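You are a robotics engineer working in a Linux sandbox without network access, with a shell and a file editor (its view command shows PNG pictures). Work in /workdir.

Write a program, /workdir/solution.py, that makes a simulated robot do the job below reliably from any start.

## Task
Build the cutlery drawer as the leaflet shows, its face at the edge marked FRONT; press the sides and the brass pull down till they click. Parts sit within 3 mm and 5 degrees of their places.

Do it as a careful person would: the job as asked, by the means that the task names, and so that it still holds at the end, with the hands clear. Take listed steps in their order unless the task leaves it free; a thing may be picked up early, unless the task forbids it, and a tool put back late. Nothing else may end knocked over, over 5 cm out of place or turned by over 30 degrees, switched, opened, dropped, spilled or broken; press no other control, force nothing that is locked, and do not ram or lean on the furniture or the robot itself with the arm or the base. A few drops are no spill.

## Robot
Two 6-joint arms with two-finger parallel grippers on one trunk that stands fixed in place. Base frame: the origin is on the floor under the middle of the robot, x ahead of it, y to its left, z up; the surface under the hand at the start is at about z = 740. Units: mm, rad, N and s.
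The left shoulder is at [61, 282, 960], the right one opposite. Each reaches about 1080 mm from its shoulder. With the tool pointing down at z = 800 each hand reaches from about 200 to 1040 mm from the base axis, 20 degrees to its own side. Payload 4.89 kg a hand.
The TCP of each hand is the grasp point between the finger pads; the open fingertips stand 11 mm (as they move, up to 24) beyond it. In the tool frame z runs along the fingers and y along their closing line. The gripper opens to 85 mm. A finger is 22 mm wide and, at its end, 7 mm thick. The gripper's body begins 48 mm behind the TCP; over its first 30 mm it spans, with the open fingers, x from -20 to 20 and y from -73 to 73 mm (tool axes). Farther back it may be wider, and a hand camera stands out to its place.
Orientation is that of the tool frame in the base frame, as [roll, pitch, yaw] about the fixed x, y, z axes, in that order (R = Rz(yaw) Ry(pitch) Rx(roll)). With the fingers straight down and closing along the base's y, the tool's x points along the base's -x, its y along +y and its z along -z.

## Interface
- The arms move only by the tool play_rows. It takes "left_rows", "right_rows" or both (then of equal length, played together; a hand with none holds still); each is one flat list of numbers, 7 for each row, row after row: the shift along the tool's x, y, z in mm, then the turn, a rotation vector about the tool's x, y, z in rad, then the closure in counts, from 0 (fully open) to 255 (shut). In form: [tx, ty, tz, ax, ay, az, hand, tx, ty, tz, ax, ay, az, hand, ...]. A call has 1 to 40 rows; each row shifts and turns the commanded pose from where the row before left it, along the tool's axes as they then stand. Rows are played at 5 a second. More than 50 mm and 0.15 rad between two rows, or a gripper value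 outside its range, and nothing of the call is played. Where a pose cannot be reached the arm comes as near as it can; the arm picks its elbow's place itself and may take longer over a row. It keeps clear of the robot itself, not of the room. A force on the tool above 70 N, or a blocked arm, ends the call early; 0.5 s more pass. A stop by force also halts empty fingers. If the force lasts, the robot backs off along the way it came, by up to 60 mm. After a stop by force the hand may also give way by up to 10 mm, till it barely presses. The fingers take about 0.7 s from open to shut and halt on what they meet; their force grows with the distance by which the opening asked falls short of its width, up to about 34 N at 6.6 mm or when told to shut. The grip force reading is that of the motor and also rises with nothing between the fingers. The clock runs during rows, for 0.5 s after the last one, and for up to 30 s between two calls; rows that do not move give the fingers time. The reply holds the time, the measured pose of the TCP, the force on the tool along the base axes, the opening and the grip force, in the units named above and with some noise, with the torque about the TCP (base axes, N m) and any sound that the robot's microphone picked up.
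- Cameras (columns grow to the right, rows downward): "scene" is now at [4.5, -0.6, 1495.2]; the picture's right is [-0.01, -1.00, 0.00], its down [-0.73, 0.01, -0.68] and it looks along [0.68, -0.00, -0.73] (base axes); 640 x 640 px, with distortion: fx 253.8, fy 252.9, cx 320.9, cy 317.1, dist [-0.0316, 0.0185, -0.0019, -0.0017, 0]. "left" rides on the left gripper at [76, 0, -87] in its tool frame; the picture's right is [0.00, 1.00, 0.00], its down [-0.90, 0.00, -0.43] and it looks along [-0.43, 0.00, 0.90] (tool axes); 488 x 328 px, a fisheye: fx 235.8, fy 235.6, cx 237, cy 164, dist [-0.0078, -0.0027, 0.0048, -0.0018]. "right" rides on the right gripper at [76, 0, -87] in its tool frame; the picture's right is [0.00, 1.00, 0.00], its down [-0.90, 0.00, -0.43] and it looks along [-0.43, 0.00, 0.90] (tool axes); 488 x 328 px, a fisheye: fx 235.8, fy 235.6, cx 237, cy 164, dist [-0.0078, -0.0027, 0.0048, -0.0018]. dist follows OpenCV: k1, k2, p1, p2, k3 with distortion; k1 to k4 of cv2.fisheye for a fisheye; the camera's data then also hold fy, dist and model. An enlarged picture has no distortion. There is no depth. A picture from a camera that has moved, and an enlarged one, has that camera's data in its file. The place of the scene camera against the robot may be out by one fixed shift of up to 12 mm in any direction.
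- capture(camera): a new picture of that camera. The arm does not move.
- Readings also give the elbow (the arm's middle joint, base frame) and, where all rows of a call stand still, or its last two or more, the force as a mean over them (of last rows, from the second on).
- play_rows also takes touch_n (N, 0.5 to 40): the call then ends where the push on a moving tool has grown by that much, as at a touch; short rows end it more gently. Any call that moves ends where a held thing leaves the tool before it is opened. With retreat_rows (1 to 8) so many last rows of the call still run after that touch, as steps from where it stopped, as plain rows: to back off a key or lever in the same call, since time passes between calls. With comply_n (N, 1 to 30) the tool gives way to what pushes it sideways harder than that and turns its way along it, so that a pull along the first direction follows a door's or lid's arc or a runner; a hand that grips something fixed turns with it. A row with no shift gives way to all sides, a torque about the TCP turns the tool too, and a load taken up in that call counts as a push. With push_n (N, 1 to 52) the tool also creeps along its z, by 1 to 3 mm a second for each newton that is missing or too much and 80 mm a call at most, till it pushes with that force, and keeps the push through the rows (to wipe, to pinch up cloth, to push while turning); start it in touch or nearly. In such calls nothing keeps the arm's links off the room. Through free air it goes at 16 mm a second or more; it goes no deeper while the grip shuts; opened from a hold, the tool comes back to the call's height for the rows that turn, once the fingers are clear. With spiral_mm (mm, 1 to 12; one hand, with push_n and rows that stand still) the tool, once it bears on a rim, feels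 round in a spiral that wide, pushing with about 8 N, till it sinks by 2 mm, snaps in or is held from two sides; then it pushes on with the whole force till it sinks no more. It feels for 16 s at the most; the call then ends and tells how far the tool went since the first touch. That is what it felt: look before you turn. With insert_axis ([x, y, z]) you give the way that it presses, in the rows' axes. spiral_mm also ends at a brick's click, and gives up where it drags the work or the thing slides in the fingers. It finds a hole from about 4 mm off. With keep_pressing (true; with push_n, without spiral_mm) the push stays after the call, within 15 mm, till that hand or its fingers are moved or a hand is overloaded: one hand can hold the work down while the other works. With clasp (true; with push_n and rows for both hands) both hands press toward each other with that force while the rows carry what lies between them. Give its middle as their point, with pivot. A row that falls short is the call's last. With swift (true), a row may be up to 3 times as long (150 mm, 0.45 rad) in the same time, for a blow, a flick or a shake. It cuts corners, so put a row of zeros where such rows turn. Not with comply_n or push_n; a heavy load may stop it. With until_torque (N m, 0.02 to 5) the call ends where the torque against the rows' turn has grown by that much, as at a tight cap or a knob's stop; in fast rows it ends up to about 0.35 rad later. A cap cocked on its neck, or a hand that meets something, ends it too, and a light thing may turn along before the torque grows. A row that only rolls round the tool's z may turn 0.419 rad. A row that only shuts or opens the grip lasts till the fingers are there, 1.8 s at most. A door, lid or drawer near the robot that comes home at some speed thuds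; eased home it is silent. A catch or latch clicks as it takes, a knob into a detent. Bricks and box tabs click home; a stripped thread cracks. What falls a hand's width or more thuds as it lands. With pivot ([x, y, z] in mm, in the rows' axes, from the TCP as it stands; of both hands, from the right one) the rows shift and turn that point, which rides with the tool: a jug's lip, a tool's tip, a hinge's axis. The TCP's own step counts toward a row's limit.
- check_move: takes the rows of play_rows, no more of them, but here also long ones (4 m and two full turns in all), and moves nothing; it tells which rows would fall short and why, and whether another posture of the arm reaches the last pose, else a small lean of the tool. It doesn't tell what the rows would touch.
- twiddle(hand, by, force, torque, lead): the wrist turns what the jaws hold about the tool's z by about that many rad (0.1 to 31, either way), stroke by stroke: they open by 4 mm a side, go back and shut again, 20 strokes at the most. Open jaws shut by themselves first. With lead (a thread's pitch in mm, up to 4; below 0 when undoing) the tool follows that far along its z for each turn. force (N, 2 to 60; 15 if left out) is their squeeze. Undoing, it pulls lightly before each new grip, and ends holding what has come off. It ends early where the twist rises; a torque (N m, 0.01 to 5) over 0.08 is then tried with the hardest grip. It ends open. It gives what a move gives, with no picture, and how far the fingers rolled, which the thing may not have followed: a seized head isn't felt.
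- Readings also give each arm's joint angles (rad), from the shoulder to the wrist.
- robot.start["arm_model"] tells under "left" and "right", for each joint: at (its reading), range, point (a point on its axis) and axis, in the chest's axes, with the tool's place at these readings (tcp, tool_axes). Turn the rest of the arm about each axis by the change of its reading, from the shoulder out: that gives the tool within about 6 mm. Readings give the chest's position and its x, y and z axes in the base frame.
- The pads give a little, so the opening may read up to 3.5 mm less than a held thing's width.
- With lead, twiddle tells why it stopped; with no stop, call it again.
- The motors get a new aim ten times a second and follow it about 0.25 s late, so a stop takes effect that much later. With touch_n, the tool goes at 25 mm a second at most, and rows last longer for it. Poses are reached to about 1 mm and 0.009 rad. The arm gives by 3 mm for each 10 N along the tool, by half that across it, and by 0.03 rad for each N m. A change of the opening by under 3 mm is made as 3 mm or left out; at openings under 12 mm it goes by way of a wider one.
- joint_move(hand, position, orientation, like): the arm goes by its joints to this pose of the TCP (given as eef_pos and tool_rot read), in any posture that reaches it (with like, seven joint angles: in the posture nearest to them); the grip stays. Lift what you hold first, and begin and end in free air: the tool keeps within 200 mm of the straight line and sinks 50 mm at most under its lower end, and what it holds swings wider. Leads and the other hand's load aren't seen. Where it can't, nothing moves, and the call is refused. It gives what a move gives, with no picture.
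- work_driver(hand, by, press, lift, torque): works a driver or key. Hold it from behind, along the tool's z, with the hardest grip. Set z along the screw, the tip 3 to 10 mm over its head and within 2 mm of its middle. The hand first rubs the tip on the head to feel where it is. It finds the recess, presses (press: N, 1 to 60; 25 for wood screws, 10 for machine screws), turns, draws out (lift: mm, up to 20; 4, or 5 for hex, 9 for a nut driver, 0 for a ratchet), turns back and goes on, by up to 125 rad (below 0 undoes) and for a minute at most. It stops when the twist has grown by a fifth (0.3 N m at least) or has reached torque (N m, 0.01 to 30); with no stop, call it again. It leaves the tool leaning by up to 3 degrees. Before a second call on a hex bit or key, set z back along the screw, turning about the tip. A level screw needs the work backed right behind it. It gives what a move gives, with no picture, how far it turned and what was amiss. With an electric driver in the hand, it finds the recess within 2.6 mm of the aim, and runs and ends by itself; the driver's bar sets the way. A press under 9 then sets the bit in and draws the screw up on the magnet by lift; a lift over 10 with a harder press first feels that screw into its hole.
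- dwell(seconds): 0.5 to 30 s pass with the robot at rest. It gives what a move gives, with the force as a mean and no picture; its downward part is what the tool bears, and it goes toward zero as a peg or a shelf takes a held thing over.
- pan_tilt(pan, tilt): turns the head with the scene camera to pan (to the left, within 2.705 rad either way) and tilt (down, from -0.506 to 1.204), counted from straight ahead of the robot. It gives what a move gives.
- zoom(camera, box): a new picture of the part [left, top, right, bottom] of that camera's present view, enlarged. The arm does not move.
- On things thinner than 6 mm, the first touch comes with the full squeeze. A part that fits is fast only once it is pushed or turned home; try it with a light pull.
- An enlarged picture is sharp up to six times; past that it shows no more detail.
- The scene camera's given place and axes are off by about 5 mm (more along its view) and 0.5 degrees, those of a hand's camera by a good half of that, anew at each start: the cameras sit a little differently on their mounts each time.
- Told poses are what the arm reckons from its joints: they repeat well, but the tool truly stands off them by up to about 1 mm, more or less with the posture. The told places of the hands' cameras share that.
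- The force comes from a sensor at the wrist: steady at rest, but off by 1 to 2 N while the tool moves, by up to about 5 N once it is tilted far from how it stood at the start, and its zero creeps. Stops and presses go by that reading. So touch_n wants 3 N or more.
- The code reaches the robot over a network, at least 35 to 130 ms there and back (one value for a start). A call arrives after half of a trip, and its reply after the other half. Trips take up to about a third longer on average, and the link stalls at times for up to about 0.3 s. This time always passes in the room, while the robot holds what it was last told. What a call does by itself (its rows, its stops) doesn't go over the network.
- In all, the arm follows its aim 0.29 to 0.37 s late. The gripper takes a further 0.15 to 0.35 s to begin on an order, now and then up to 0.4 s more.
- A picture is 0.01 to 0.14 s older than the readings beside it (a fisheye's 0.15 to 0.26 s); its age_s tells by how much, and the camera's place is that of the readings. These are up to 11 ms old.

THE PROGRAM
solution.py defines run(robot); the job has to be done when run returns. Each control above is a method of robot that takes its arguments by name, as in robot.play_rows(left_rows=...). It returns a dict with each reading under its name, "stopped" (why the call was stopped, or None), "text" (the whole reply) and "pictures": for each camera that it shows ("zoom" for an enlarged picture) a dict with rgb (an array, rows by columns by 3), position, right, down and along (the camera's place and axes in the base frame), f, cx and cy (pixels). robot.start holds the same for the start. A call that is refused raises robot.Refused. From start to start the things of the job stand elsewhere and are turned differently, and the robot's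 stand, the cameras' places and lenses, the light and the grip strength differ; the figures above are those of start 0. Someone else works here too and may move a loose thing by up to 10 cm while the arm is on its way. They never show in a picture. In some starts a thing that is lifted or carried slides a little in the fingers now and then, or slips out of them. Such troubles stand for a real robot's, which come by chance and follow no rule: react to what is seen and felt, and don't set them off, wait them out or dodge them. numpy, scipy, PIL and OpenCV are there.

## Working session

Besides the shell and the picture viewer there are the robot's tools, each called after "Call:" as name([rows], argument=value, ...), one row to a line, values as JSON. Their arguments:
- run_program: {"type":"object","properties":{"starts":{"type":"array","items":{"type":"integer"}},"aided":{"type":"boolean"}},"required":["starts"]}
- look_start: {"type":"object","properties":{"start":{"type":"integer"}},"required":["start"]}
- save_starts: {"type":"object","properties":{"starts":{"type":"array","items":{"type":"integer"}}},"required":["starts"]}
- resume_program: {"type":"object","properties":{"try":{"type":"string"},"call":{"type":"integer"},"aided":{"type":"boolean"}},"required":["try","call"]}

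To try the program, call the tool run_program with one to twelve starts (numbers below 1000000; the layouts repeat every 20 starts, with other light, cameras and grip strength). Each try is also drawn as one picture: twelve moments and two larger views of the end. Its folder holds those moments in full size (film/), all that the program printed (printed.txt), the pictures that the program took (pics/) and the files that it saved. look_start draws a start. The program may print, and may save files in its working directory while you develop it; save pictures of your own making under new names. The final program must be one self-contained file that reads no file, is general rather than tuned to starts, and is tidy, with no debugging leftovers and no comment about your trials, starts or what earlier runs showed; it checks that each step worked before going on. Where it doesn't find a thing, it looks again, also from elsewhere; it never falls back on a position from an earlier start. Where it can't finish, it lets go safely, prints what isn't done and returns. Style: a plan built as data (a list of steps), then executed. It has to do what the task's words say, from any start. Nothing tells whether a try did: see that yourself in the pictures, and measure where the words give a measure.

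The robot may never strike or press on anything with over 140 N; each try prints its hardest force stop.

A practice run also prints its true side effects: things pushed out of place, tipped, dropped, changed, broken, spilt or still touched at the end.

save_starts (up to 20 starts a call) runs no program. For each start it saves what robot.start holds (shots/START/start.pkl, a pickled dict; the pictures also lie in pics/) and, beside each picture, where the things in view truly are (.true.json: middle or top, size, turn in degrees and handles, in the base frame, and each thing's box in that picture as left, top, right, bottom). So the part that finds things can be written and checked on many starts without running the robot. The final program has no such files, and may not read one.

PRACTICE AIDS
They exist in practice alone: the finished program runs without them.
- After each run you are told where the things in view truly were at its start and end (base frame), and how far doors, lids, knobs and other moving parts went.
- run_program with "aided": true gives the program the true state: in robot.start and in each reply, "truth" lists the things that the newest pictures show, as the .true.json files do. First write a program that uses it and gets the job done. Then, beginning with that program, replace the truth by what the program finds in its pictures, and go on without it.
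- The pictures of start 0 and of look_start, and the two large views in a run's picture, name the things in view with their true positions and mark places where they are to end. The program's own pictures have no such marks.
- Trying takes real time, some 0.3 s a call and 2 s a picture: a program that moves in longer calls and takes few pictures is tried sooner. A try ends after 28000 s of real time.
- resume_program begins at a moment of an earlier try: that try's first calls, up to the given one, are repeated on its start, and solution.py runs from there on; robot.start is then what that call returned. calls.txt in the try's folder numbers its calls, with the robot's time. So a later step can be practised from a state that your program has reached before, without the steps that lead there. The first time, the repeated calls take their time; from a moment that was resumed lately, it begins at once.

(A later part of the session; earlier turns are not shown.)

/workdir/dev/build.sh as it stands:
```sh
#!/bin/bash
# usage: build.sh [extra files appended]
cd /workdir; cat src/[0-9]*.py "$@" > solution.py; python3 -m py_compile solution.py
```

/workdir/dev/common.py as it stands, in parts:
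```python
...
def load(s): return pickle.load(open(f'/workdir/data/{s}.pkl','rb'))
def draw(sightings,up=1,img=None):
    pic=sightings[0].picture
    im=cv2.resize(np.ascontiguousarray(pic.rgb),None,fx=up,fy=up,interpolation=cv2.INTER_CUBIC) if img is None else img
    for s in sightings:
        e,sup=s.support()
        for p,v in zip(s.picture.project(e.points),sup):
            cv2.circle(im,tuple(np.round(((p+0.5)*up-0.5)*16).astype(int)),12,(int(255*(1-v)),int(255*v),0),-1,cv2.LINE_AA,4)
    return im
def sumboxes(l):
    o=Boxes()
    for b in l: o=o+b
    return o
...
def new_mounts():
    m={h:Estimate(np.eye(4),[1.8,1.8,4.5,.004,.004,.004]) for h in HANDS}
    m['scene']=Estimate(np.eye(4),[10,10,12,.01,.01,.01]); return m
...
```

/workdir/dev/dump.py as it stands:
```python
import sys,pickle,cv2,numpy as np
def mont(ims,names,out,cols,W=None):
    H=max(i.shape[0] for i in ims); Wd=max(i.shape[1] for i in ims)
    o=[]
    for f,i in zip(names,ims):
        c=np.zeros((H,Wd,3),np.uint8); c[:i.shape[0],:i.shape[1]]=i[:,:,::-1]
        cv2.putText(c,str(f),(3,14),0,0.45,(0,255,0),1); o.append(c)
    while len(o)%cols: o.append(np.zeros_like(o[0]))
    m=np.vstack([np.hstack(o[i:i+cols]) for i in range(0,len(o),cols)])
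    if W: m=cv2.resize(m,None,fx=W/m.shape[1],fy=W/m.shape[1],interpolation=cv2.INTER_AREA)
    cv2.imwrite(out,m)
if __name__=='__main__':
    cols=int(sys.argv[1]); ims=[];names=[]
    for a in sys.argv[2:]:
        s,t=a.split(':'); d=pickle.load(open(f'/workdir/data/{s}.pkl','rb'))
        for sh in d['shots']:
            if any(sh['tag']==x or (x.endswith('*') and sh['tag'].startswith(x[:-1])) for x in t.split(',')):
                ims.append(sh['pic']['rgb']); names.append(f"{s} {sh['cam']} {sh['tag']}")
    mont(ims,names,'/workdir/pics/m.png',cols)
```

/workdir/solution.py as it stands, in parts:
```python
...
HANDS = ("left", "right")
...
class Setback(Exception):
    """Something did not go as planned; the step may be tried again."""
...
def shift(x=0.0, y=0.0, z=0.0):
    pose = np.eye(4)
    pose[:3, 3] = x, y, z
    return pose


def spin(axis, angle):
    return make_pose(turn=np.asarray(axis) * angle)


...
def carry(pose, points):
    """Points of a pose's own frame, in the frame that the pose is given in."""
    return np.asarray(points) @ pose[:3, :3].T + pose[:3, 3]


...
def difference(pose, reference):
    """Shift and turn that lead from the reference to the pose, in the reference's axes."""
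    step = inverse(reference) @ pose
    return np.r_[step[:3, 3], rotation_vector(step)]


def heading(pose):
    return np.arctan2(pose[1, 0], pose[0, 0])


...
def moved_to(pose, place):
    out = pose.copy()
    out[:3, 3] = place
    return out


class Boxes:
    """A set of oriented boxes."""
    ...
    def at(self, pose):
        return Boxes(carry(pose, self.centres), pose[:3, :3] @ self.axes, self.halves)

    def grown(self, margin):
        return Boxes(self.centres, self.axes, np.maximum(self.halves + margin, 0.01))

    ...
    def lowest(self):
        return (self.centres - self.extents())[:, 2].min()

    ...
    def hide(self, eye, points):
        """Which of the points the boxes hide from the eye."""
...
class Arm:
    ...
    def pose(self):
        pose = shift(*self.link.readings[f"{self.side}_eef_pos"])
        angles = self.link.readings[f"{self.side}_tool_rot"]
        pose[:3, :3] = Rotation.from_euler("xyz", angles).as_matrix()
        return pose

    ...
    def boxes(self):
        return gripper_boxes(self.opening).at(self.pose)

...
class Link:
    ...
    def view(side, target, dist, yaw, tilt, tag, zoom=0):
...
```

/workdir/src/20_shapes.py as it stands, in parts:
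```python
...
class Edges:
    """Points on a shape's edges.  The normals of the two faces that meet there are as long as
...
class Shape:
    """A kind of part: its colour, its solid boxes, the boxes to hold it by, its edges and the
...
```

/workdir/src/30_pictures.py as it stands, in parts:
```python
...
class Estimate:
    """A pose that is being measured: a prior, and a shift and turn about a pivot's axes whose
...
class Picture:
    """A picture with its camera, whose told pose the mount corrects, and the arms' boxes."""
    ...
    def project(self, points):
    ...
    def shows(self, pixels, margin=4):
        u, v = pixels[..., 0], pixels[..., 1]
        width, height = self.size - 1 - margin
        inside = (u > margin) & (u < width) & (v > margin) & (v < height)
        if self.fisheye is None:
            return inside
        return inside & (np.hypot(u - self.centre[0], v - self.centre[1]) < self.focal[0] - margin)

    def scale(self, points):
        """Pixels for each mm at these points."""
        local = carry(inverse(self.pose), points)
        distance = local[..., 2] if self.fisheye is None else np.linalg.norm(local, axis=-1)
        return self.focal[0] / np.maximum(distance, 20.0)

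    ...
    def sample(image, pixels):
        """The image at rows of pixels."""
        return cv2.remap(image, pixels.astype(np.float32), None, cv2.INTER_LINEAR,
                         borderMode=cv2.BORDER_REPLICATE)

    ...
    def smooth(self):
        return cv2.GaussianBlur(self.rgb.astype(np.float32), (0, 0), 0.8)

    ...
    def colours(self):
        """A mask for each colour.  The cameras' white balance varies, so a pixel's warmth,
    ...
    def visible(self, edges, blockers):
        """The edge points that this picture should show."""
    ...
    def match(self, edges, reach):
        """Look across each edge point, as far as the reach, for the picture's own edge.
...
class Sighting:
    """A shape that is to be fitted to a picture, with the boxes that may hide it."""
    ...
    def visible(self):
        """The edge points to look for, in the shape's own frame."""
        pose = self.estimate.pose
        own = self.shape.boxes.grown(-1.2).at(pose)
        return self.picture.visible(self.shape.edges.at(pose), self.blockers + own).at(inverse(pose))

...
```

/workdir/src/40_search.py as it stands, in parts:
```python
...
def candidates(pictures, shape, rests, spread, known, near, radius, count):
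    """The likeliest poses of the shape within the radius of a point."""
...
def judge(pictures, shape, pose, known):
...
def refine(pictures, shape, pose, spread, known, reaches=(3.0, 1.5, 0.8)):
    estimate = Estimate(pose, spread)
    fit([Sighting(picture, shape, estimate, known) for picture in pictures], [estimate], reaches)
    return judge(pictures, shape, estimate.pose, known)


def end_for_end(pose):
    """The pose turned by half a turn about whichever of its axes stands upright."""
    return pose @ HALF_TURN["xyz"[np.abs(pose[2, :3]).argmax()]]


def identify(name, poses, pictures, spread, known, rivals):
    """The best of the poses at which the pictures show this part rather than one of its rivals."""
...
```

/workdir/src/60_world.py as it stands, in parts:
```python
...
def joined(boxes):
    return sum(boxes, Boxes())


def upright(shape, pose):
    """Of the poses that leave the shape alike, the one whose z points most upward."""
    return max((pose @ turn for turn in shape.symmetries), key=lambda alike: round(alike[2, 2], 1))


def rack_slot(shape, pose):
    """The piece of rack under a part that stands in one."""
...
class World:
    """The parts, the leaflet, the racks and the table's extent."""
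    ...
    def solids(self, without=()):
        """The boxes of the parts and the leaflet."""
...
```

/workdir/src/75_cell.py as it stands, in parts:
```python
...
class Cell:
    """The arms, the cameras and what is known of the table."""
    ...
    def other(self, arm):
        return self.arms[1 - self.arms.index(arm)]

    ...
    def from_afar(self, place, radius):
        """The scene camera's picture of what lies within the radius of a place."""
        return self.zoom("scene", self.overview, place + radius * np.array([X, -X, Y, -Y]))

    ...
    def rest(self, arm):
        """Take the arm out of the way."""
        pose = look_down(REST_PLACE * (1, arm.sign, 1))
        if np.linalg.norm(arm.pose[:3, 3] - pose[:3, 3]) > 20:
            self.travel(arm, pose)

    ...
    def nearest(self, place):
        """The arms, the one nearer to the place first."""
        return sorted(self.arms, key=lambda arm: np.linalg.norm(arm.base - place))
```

```bash
cd /workdir; cat > src/80_survey.py <<'E'
# ---------------------------------------------------------------------------------------------
# Finding things
# ---------------------------------------------------------------------------------------------

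SURE, LIKELY, DOUBTFUL = 0.72, 0.6, 0.48
TABLE_MIDDLE = np.array([800.0, 0.0, TABLE])
FLOATING = (12.0, 12.0, 12.0, 0.01, 0.01, 0.06)
SLIDING = (5.0, 5.0, 0.4, 0.002, 0.002, 0.03)
SEARCH_ORDER = ("inner front", "back", "face", "till", "right side", "left side", "cross divider",
                "long divider", "short divider", "pull")


def usual_rests(name):
    """How the thing stands on the table or in a rack."""
    half = SHAPES[name].half
    if name == "leaflet":
        return [shift(z=TABLE + 3) @ spin(X, -0.5) @ shift(z=half[2])]
    return [shift(z=TABLE + floor + half[2]) for floor in (0, RACK_FLOOR)[:1 + (half[1] < 10)]]


def odd_rests(name, floors):
    """How the thing may lie or lean, rolled about its length, at these heights above the table."""
    shape = SHAPES[name]
    rolls = np.arange(4 if len(shape.symmetries) > 2 else 8) * np.pi / 4
    return [shift(z=TABLE + floor - shape.boxes.at(spin(X, roll)).lowest()) @ spin(X, roll)
            for roll in rolls for floor in floors]


def search(world, part, pictures, rests, spread, near=TABLE_MIDDLE, radius=900.0):
    """The best finding of the part in the pictures, or None."""
    known = world.solids(without=[part]).grown(1.5)
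    rivals = [other.name for other in world.parts
              if other.pose is None and other.name == LOOKALIKES.get(part.name)]
    poses = candidates(pictures, part.shape, rests, spread, known, near, radius, 6)
    return identify(part.name, poses, pictures, spread, known, rivals)


def accept(part, finding, least):
    if finding and finding.score >= least:
        part.pose = upright(part.shape, finding.pose)
    return part.pose is not None


def tiles(cell):
    """Enlarged pictures of the whole table."""
    return [cell.from_afar(np.array([720.0, y, TABLE]), 300) for y in range(-600, 601, 300)]


def sweep(cell):
    """Pictures from the hands, of one piece of the table after the other."""
    for x, y in ((780, 350), (780, -350), (1000, -380), (1000, 380), (560, 400), (560, 0),
                 (560, -400), (950, 0), (850, -600), (850, 600)):
        place = np.array([x, y, TABLE])
        picture = cell.view(cell.nearest(place)[0], place, 330)
        if picture:
            yield picture


def ink(pictures, pose, known):
    """The share of dark print where the word FRONT would be; None if that place isn't seen."""
    points = carry(pose, np.mgrid[-70:70:1.0, -105:-65:1.0, 6:7].reshape(3, -1).T)
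    shares = []
    for picture in pictures:
        pixels = picture.project(points)
        seen = picture.shows(pixels) & ~(known + picture.arms.grown(4)).hide(picture.eye, points)
        if seen.mean() > 0.8 and picture.scale(points).min() > 0.55:
            light = picture.sample(picture.smooth.mean(2), pixels[None, seen])
            shares.append(np.mean(light < 0.88 * np.median(light)))
    return np.median(shares) if shares else None


def turn_to_front(world, pictures):
    """Turn the bottom's frame so that the printed edge is its front; returns whether the print
    itself was seen."""
    known = world.solids(without=[world.bottom]).grown(5)
    poses = [world.bottom.pose, end_for_end(world.bottom.pose)]
    shares = [ink(pictures, pose, known) for pose in poses]
    ranks = [0.012 if share is None else share for share in shares]
    world.bottom.pose = poses[int(np.argmax(ranks))]
    return max(ranks) > 0.012


def calibrate(cell, far_pictures):
    """Find the bottom, and on it how the cameras sit on their mounts.  Returns the pictures."""
    world, bottom = cell.world, cell.world.bottom
    finding = search(world, bottom, far_pictures, usual_rests("bottom"), FLOATING)
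    if not accept(bottom, finding, 0.3):
        raise Setback("the drawer's bottom isn't to be seen")
    place = np.r_[bottom.pose[:2, 3], TABLE + bottom.shape.half[2]]
    bottom.pose = shift(*place) @ spin(Z, heading(bottom.pose))
    leaflet = cell.from_afar(place + (300, 0, 90), 420)
    accept(world.leaflet, search(world, world.leaflet, [leaflet], usual_rests("leaflet"), LEANING), 0.3)
    pictures = []
    for arm in cell.arms:
        for distance, turn in ((330, -0.3), (280, -1.4), (250, 0.9)):
            pictures.append(cell.view(arm, place, distance, arm.sign * turn))
    pictures = [picture for picture in pictures if picture]
    estimate = Estimate(bottom.pose, (15, 15, 0.3, 0.001, 0.001, 0.05))
    near, far = ([Sighting(picture, bottom.shape, estimate, Boxes()) for picture in group]
                 for group in (pictures, far_pictures))
    fit(near, [estimate], (30, 15, 8))
    fit(near, [estimate, *(cell.mounts[side] for side in HANDS)], (8, 4, 2, 1))
    fit(far, [cell.mounts["scene"]], (30, 15, 8, 4, 2, 1))
    if judge(pictures, bottom.shape, estimate.pose, Boxes()).score < 0.3:
        raise Setback("the hands' cameras don't show the drawer's bottom where it seemed to be")
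    bottom.pose = estimate.pose
    return pictures


def find_parts(cell, pictures):
    """Find all parts, the plainest first, with more and more pictures."""
    world, more = cell.world, sweep(cell)
    for count, least, odd in ((2, SURE, False), (0, LIKELY, False), (2, LIKELY, True),
                              (0, DOUBTFUL, False), (3, DOUBTFUL, True), (3, DOUBTFUL, False)):
        missing = [part for name in SEARCH_ORDER for part in world.parts
                   if part.name == name and part.pose is None]
        if missing:
            pictures += itertools.islice(more, count)
        for part in missing:
            rests = odd_rests(part.name, (4,)) if odd else usual_rests(part.name)
            accept(part, search(world, part, pictures, rests, LEANING if odd else RESTING), least)


def rack_goes_on(slot, pictures, known):
    """Whether the pictures show the long edges of a rack at this slot."""
    along = slot.axes[0][:, 0]
    points = carry(moved_to(np.block([[slot.axes[0], np.zeros((3, 1))], [np.eye(4)[3]]]), slot.centres[0]),
                   np.c_[np.linspace(-50, 50, 12), np.zeros(12), np.full(12, RACK_HEIGHT / 2)])
    edges = Edges(points, np.tile(along, (12, 1)), np.tile(20 * Z, (12, 2, 1)), np.zeros(12, bool))
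    clarities = [picture.match(seen, 10)[2] for picture in pictures
                 for seen in [picture.visible(edges, known)] if len(seen.points)]
    return len(clarities) > 0 and np.concatenate(clarities).mean() > 0.6


def map_racks(world, pictures):
    """Note the racks under the parts, with their empty slots."""
    known = world.solids().grown(12)
    for slot in filter(len, [rack_slot(part.shape, part.pose) for part in world.loose]):
        world.racks += slot
        for step in (-20 * slot.axes[0][:, 1], 20 * slot.axes[0][:, 1]):
            beyond = (slot.at(shift(*(count * step))) for count in range(1, 6))
            world.racks += joined(itertools.takewhile(
                lambda empty: rack_goes_on(empty, pictures, known), beyond))


def map_table(world, pictures):
    """Note how far the table's top reaches."""
    xs, ys = np.arange(300.0, 1400.0, 10.0), np.arange(-950.0, 951.0, 10.0)
    spots = np.stack(np.meshgrid(xs, ys, [TABLE], indexing="ij"), -1)[:, :, 0]
    bare = np.zeros(spots.shape[:2], np.uint8)
    for picture in pictures:
        pixels = picture.project(spots)
        bare |= picture.shows(pixels) & picture.sample(np.uint8(picture.colours["table"]), pixels)
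    _, labels = cv2.connectedComponents(cv2.morphologyEx(bare, cv2.MORPH_OPEN, np.ones((4, 4), np.uint8)))
    top = labels == np.bincount(labels[labels > 0], minlength=1).argmax()
    rows, columns = xs[top.sum(1) > 25], ys[top.sum(0) > 15]
    world.table = np.array([[rows[0] + 22, columns[0]], [rows[-1], columns[-1]]])


def survey(cell):
    """Find everything on the table."""
    for arm in cell.arms:
        cell.rest(arm)
    far_pictures = tiles(cell)
    near_pictures = calibrate(cell, far_pictures)
    find_parts(cell, far_pictures + near_pictures[::3])
    turn_to_front(cell.world, near_pictures)
    map_racks(cell.world, far_pictures)
    map_table(cell.world, far_pictures)


E
cat > dev/hooks.py <<'E'
# ---- development hooks (never part of the final program) ----
import time, pickle, traceback
np.set_printoptions(precision=2, suppress=True, linewidth=200)
K6 = np.array([1, 1, 1, 1e3, 1e3, 1e3])
NAMES={'drawer bottom':'bottom','drawer back':'back','drawer face':'face','top till':'till','left drawer side':'left side','right drawer side':'right side','edge pull':'pull'}
LOG = open("log.txt", "w")
def log(*a):
    print(*a, file=LOG, flush=True)
def true_parts(truth):
    out=[]
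    for t in truth:
        n=NAMES.get(t['name'],t['name'])
        if n not in SHAPES: continue
        P=shift(*t['centre'])@spin(Z,np.radians(t['yaw']))
        if 'side' in n: P=P@spin(Z,np.pi/2)@shift(z=4.5)
        if n=='face': P=P@shift(y=-11.5,z=0.5)
        if n=='cross divider' and t.get('tilt',0)>60: P=P@spin(X,np.pi/2)
        out.append((n,P,t))
    return out
def err(part, truth):
    es=[difference(part.pose@S,P) for n,P,t in true_parts(truth) if n==part.name for S in (part.shape.symmetries if part.name!='bottom' else [np.eye(4)])]
    return min(es,key=lambda e:np.linalg.norm(e[:3])+50*np.linalg.norm(e[3:])) if es else None
E
cat > dev/r_survey.py <<'E'
def run(robot):
    cell = Cell(robot, [s.part for s in PLAN]); t0=time.process_time()
    pics=[]
    orig=cell.picture
    def picture(data,camera):
        p=orig(data,camera); pics.append((data,camera,p.arms)); return p
    cell.picture=picture
    acc=globals()['accept']
    def accept2(part,f,least):
        log(part.name,least,f and round(f.score,2)); return acc(part,f,least)
    globals()['accept']=accept2
    try: survey(cell)
    except Exception: log(traceback.format_exc()); print('EXC')
    truth=robot.start['truth']; out=[]
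    for p in cell.world.parts:
        e=None if p.pose is None else err(p,truth)
        if p.pose is None: out.append(p.name+' MISSING')
        elif e is not None and (np.linalg.norm(e[:3])>3 or np.linalg.norm(e[3:])>0.04): out.append(f'{p.name} {(e*K6).round()}')
    w=cell.world
    print(f'cpu {time.process_time()-t0:.0f}', out, 'racks',len(w.racks),'table',w.table.ravel(), 'leaflet', None if w.leaflet.pose is None else w.leaflet.pose[:3,3].round())
    pickle.dump(dict(pics=[(d,c,(a.centres,a.axes,a.halves)) for d,c,a in pics],truth=truth,mounts={k:m.pose for k,m in cell.mounts.items()},parts=[(p.name,p.pose) for p in w.parts+[w.leaflet]],racks=(w.racks.centres,w.racks.axes,w.racks.halves)),open('survey.pkl','wb'))
E
bash dev/build.sh dev/hooks.py dev/r_survey.py; wc -l solution.py
```

```text
1652 solution.py
```

Call:
run_program(starts=[41,46], aided=true)

```text
start 41: the program ran to its end; ended at 91 s after 32 calls; force stops 0; side effects: none; picture: runs/012_start41/film.png
truly, at the start (base frame, mm): drawer bottom middle [852.0, 54.0, 746.0], turned 90.0 degrees; inner front middle [775.0, -245.0, 784.0], turned -90.0 degrees; drawer back middle [820.0, -245.0, 784.0], turned -90.0 degrees; cross divider middle [660.0, -167.0, 762.0], turned -74.0 degrees; long divider middle [865.0, 360.0, 772.0], turned 0.0 degrees; long divider middle [865.0, 398.0, 772.0], turned 0.0 degrees; long divider middle [865.0, 436.0, 772.0], turned 0.0 degrees; short divider middle [819.0, 474.0, 772.0], turned 0.0 degrees; short divider middle [911.0, 474.0, 772.0], turned 0.0 degrees; drawer face middle [882.0, -245.0, 797.0], turned -90.0 degrees; top till middle [1107.0, -232.0, 751.0], turned 157.0 degrees; left drawer side middle [865.0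, 319.0, 779.0], turned -90.0 degrees; right drawer side middle [865.0, 275.0, 779.0], turned -90.0 degrees; edge pull middle [1070.0, 344.0, 748.0], turned -2.0 degrees
truly, at the end (base frame, mm): drawer bottom middle [852.0, 54.0, 746.0], turned 90.0 degrees; inner front middle [775.0, -245.0, 784.0], turned -90.0 degrees; drawer back middle [820.0, -245.0, 784.0], turned -90.0 degrees; cross divider middle [660.0, -167.0, 762.0], turned -74.0 degrees; long divider middle [865.0, 360.0, 772.0], turned 0.0 degrees; long divider middle [865.0, 398.0, 772.0], turned 0.0 degrees; long divider middle [865.0, 436.0, 772.0], turned 0.0 degrees; short divider middle [819.0, 474.0, 772.0], turned 0.0 degrees; short divider middle [911.0, 474.0, 772.0], turned 0.0 degrees; drawer face middle [882.0, -245.0, 797.0], turned -90.0 degrees; top till middle [1107.0, -232.0, 751.0], turned 157.0 degrees; left drawer side middle [865.0, 319.0, 779.0], turned -90.0 degrees; right drawer side middle [865.0, 275.0, 779.0], turned -90.0 degrees; edge pull middle [1070.0, 344.0, 748.0], turned -2.0 degrees; leaflet middle [1151.0, 73.0, 873.0], turned -94.0 degrees
cpu 88 ['inner front [  66. -356.  -23. -138.  273.  927.]', 'short divider [10.  6. -9.  1. -3.  2.]'] racks 14 table [ 602. -550. 1230.  730.] leaflet [1217.   59.  869.]

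start 46: the program ran to its end; ended at 98 s after 37 calls; force stops 0; side effects: none; picture: runs/012_start46/film.png
truly, at the start (base frame, mm): drawer bottom middle [772.0, -73.0, 746.0], turned -83.0 degrees; inner front middle [675.0, -395.0, 784.0], turned -90.0 degrees; drawer back middle [720.0, -395.0, 784.0], turned -90.0 degrees; cross divider middle [616.0, -174.0, 772.0], turned -145.0 degrees; long divider middle [765.0, 210.0, 772.0], turned 0.0 degrees; long divider middle [765.0, 248.0, 772.0], turned 0.0 degrees; long divider middle [765.0, 286.0, 772.0], turned 0.0 degrees; short divider middle [719.0, 324.0, 772.0], turned 0.0 degrees; short divider middle [811.0, 324.0, 772.0], turned 0.0 degrees; drawer face middle [782.0, -395.0, 797.0], turned -90.0 degrees; top till middle [941.0, -440.0, 751.0], turned -94.0 degrees; left drawer side middle [765.0, 169.0, 779.0], turned -90.0 degrees; right drawer side middle [765.0, 125.0, 779.0], turned -90.0 degrees; edge pull middle [1011.0, 216.0, 748.0], turned 98.0 degrees
truly, at the end (base frame, mm): drawer bottom middle [772.0, -73.0, 746.0], turned -83.0 degrees; inner front middle [675.0, -395.0, 784.0], turned -90.0 degrees; drawer back middle [720.0, -395.0, 784.0], turned -90.0 degrees; cross divider middle [616.0, -174.0, 772.0], turned -145.0 degrees; long divider middle [765.0, 210.0, 772.0], turned 0.0 degrees; long divider middle [765.0, 248.0, 772.0], turned 0.0 degrees; long divider middle [765.0, 286.0, 772.0], turned 0.0 degrees; short divider middle [719.0, 324.0, 772.0], turned 0.0 degrees; short divider middle [811.0, 324.0, 772.0], turned 0.0 degrees; drawer face middle [782.0, -395.0, 797.0], turned -90.0 degrees; top till middle [941.0, -440.0, 751.0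], turned -94.0 degrees; left drawer side middle [765.0, 169.0, 779.0], turned -90.0 degrees; right drawer side middle [765.0, 125.0, 779.0], turned -90.0 degrees; edge pull middle [1011.0, 216.0, 748.0], turned 98.0 degrees
cpu 80 ['cross divider [ -0.   1.  -1.  42.  78. -10.]'] racks 15 table [ 502. -700. 1200.  580.] leaflet [1146.  -92.  883.]
```

```bash
cd /workdir; paste runs/012_start41/log.txt runs/012_start46/log.txt | column -t -s$'\t'; cat runs/012_start41/calls.txt | tr '\n' ';'
cat > dev/sv.py <<'E'
exec(open('/workdir/dev/common.py').read())
def load_survey(path):
    d=pickle.load(open(path,'rb')); m=new_mounts()
    for k in m: m[k].pose=d['mounts'][k]
    pics=[]
    for data,c,a in d['pics']:
        p=Picture(data,m[c],Boxes(*a)); p.cam=c; pics.append(p)
    return d,m,pics
E
python3 - <<'E'
exec(open('/workdir/dev/sv.py').read())
d,m,pics=load_survey('/workdir/runs/012_start41/survey.pkl')
P=dict(d['parts'])
ims=[draw([Sighting(p,SHAPES[n],Estimate(q,RESTING),Boxes()) for n,q in d['parts'] if q is not None]) for p in pics]
mont(ims[:6],range(6),'/workdir/pics/m1.png',3,1300)
mont(ims[6:],range(6,20),'/workdir/pics/m.png',4,1400)
E
```

```text
1 2.9 s play_rows;2 6.3 s play_rows;3 6.4 s zoom;4 6.5 s zoom;5 6.5 s zoom;6 6.6 s zoom;7 6.6 s zoom;8 9.2 s zoom;9 13.8 s play_rows;10 13.8 s capture;11 16.5 s play_rows;12 16.5 s capture;13 21.0 s play_rows;14 21.0 s capture;15 25.5 s play_rows;16 30.2 s play_rows;17 30.2 s capture;18 32.9 s play_rows;19 32.9 s capture;20 37.4 s play_rows;21 37.4 s capture;22 42.7 s play_rows;23 45.7 s play_rows;24 45.7 s capture;25 48.6 s play_rows;26 51.6 s play_rows;27 51.6 s capture;28 83.5 s play_rows;29 83.5 s capture;30 87.2 s play_rows;31 91.0 s play_rows;32 91.0 s capture;bash: column: command not found
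```

View /workdir/pics/m1.png

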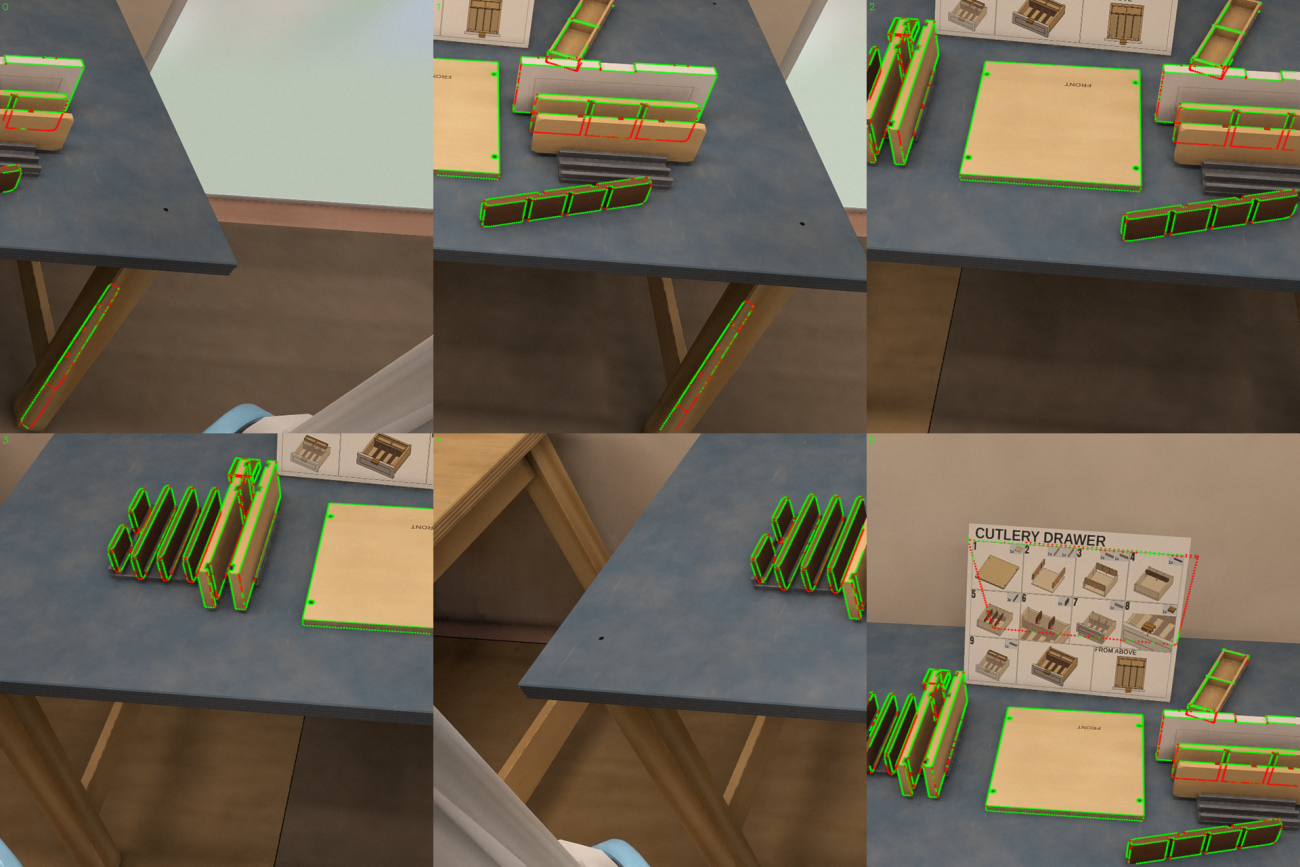

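```bash
cd /workdir; export OMP_NUM_THREADS=1 OPENBLAS_NUM_THREADS=1; cat runs/012_start41/log.txt | tr '\n' ';'; echo; cat runs/012_start46/log.txt | tr '\n' ';'; echo; cat > /tmp/a.py <<'E'
exec(open('/workdir/dev/sv.py').read())
d,m,pics=load_survey('/workdir/runs/012_start41/survey.pkl')
T={n:P for n,P,t in true_parts(d['truth'])}
P=dict(d['parts'])
use=pics[:5]+[pics[6],pics[9]]+pics[12:14]
known=sumboxes([SHAPES[n].boxes.grown(1.5).at(q) for n,q in d['parts'] if n in('bottom',)])
for nm in('inner front','back'):
  for at in ('inner front','back'):
    for fl in (0,1):
        q=T[at] if not fl else end_for_end(T[at])
        f=refine(use,SHAPES[nm],q,RESTING,known); print(nm,'at',at,fl,round(f.score,2),round(f.evidence,1))
t=time.time()
c=candidates(use,SHAPES['inner front'],usual_rests('inner front'),RESTING,known,TABLE_MIDDLE,900,6); print(time.time()-t)
for q in c: print(q[:3,3],np.degrees(heading(q)))
L=shift(1151,73,873)@spin(Z,np.radians(-94))@spin(X,-0.5)
f=refine(pics[5:7],SHAPES['leaflet'],L,LEANING,known,(12,6,3,1.5)); print(f.score,f.pose)
p=pics[5]
im=draw([Sighting(p,SHAPES['leaflet'],Estimate(f.pose,RESTING),Boxes())])
mont([im,np.dstack([p.colours['white']*255]*3).astype(np.uint8)],'ab','/workdir/pics/m.png',2,900)
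E
python3 /tmp/a.py
```

```text
bottom 0.3 0.97;leaflet 0.3 0.5;inner front 0.72 0.53;back 0.72 0.63;face 0.72 0.72;till 0.72 0.73;right side 0.72 0.81;left side 0.72 0.8;cross divider 0.72 0.71;long divider 0.72 0.88;long divider 0.72 0.82;long divider 0.72 0.8;short divider 0.72 0.73;short divider 0.72 0.7;pull 0.72 0.62;inner front 0.6 0.53;back 0.6 0.63;face 0.6 0.76;cross divider 0.6 0.71;short divider 0.6 0.7;pull 0.6 0.62;inner front 0.6 0.61;
bottom 0.3 0.93;leaflet 0.3 0.64;inner front 0.72 0.82;back 0.72 0.88;face 0.72 0.78;till 0.72 0.85;right side 0.72 0.79;left side 0.72 0.85;cross divider 0.72 0.54;long divider 0.72 0.82;long divider 0.72 0.82;long divider 0.72 0.8;short divider 0.72 0.7;short divider 0.72 0.7;pull 0.72 0.66;cross divider 0.6 0.54;short divider 0.6 0.7;short divider 0.6 0.68;pull 0.6 0.66;cross divider 0.6 0.85;
inner front at inner front 0 0.68 -4.0
inner front at inner front 1 0.55 -81.5
inner front at back 0 0.6 -17.1
inner front at back 1 0.51 -80.2
back at inner front 0 0.57 -63.8
back at inner front 1 0.65 -16.1
back at back 0 0.63 -3.0
back at back 1 0.6 -15.2
3.3382728099823
[ 822.02 -244.87  783.97] -89.37232125844862
[930.26 817.57 783.97] -139.2134967760945
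[ 834.15 -246.98  774.11] -89.52016871781079
[940.41 825.92 773.58] -139.34816982198666
[ 822.38 -244.6   783.65] 90.37250086687206
[913.52 802.95 773.62] -139.3248608972812
0.7371449408831547 [[  -0.06    0.81    0.58 1148.95]
 [  -1.     -0.05   -0.03   73.21]
 [   0.     -0.58    0.81  872.  ]
 [   0.      0.      0.      1.  ]]
```

View /workdir/pics/m.png

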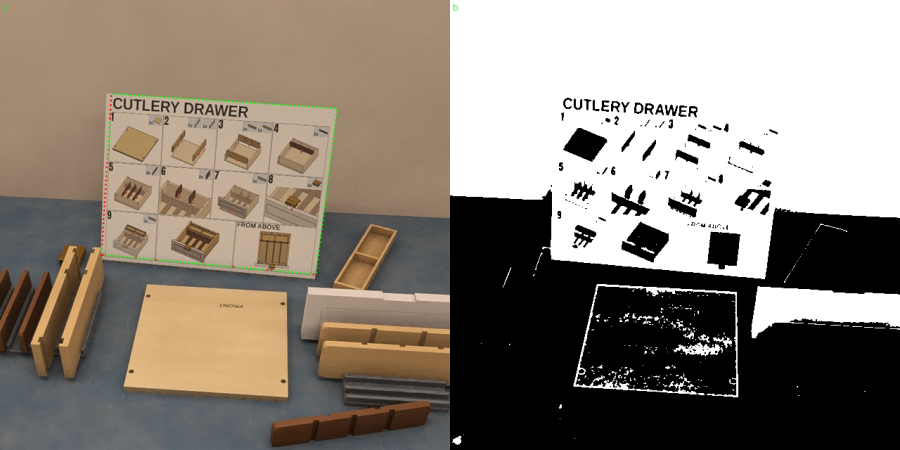

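```bash
cd /workdir; export OMP_NUM_THREADS=1 OPENBLAS_NUM_THREADS=1; grep -h -A14 '"leaflet"' shots/*/pics/*.true.json | tr -d ' \n' | cut -c1-600; echo; cat > /tmp/a.py <<'E'
exec(open('/workdir/dev/sv.py').read())
for run,L in (('012_start41',shift(1151,73,873)@spin(Z,np.radians(-94))@spin(X,-0.6)),('012_start46',None)):
  d,m,pics=load_survey(f'/workdir/runs/{run}/survey.pkl')
  P=dict(d['parts']); L=P['leaflet'] if L is None else L
  known=sumboxes([SHAPES[n].boxes.grown(1.5).at(q) for n,q in d['parts'] if n not in('leaflet','inner front')])
  for W,H in ((420,297),(430,300),(440,300),(440,311),(450,318),(430,311)):
    sh=Shape('white',(W,4,H),spacing=8)
    f=refine([pics[i] for i in (2,5,6,7,9,10)],sh,L,LEANING,known,(12,6,3,1.5)); print(W,H,round(f.score,2),f.pose[:3,3],np.arccos(f.pose[2,2]).round(2),carry(f.pose,[0,0,-H/2]))
import cProfile,pstats
use=pics[:5]+[pics[6],pics[9]]+pics[12:14]
for p in use: p.ridges; p.colours
w=World([s.part for s in PLAN]); w.bottom.pose=P['bottom']
pr=cProfile.Profile(); pr.enable()
search(w,w.parts[3],use,usual_rests('inner front'),RESTING)
pr.disable(); pstats.Stats(pr).sort_stats('cumtime').print_stats(16)
E
python3 /tmp/a.py | cut -c1-150
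```

```text
420 297 0.7 [1147.69   73.48  872.8 ] 0.63 [1060.74   78.64  752.53]
430 300 0.67 [1153.66   77.8   870.3 ] 0.66 [1061.8    83.54  751.85]
440 300 0.56 [1154.08   71.01  869.83] 0.66 [1062.54   76.14  751.11]
440 311 0.65 [1154.4    74.25  865.31] 0.68 [1056.21   79.85  744.86]
450 318 0.63 [1163.2    69.54  861.72] 0.75 [1054.75   75.71  745.62]
430 311 0.77 [1153.92   77.7   865.78] 0.69 [1055.3    83.61  745.7 ]
420 297 0.57 [1148.17  -87.09  878.25] 0.4 [1200.77 -112.52  741.72]
430 300 0.56 [1155.81  -83.97  873.87] 0.41 [1209.05 -109.71  736.02]
440 300 0.45 [1150.64  -91.74  876.21] 0.4 [1205.23 -111.13  737.84]
440 311 0.42 [1147.23  -93.5   876.17] 0.42 [1206.7  -114.99  734.11]
450 318 0.07 [1145.82  -91.97  882.72] 0.36 [1195.13 -119.66  734.12]
430 311 0.54 [1156.07  -84.37  870.79] 0.41 [1212.69 -111.27  728.49]
         260292 function calls (260290 primitive calls) in 5.026 seconds

   Ordered by: cumulative time
   List reduced from 204 to 16 due to restriction <16>

   ncalls  tottime  percall  cumtime  percall filename:lineno(function)
        1    0.000    0.000    5.027    5.027 /workdir/src/80_survey.py:29(search)
        1    0.020    0.020    4.187    4.187 /workdir/src/40_search.py:95(candidates)
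       90    1.238    0.014    3.713    0.041 /workdir/src/40_search.py:51(rate)
     2352    1.128    0.000    1.831    0.001 /workdir/src/30_pictures.py:48(project)
       18    0.026    0.001    1.159    0.064 /workdir/src/40_search.py:70(climb)
        1    0.000    0.000    0.839    0.839 /workdir/src/40_search.py:143(identify)
        6    0.000    0.000    0.583    0.097 /workdir/src/40_search.py:132(refine)
     5247    0.580    0.000    0.581    0.000 /workdir/src/10_geometry.py:37(carry)
        6    0.007    0.001    0.492    0.082 /workdir/src/30_pictures.py:224(fit)
      378    0.004    0.000    0.387    0.001 /workdir/src/30_pictures.py:188(visible)
       24    0.011    0.000    0.346    0.014 /workdir/src/40_search.py:119(judge)
      216    0.022    0.000    0.302    0.001 /workdir/src/30_pictures.py:203(equations)
      216    0.003    0.000    0.301    0.001 /workdir/src/30_pictures.py:194(support)
      405    0.209    0.001    0.290    0.001 /workdir/src/10_geometry.py:143(depths)
      378    0.031    0.000    0.287    0.001 /workdir/src/30_pictures.py:144(visible)
```

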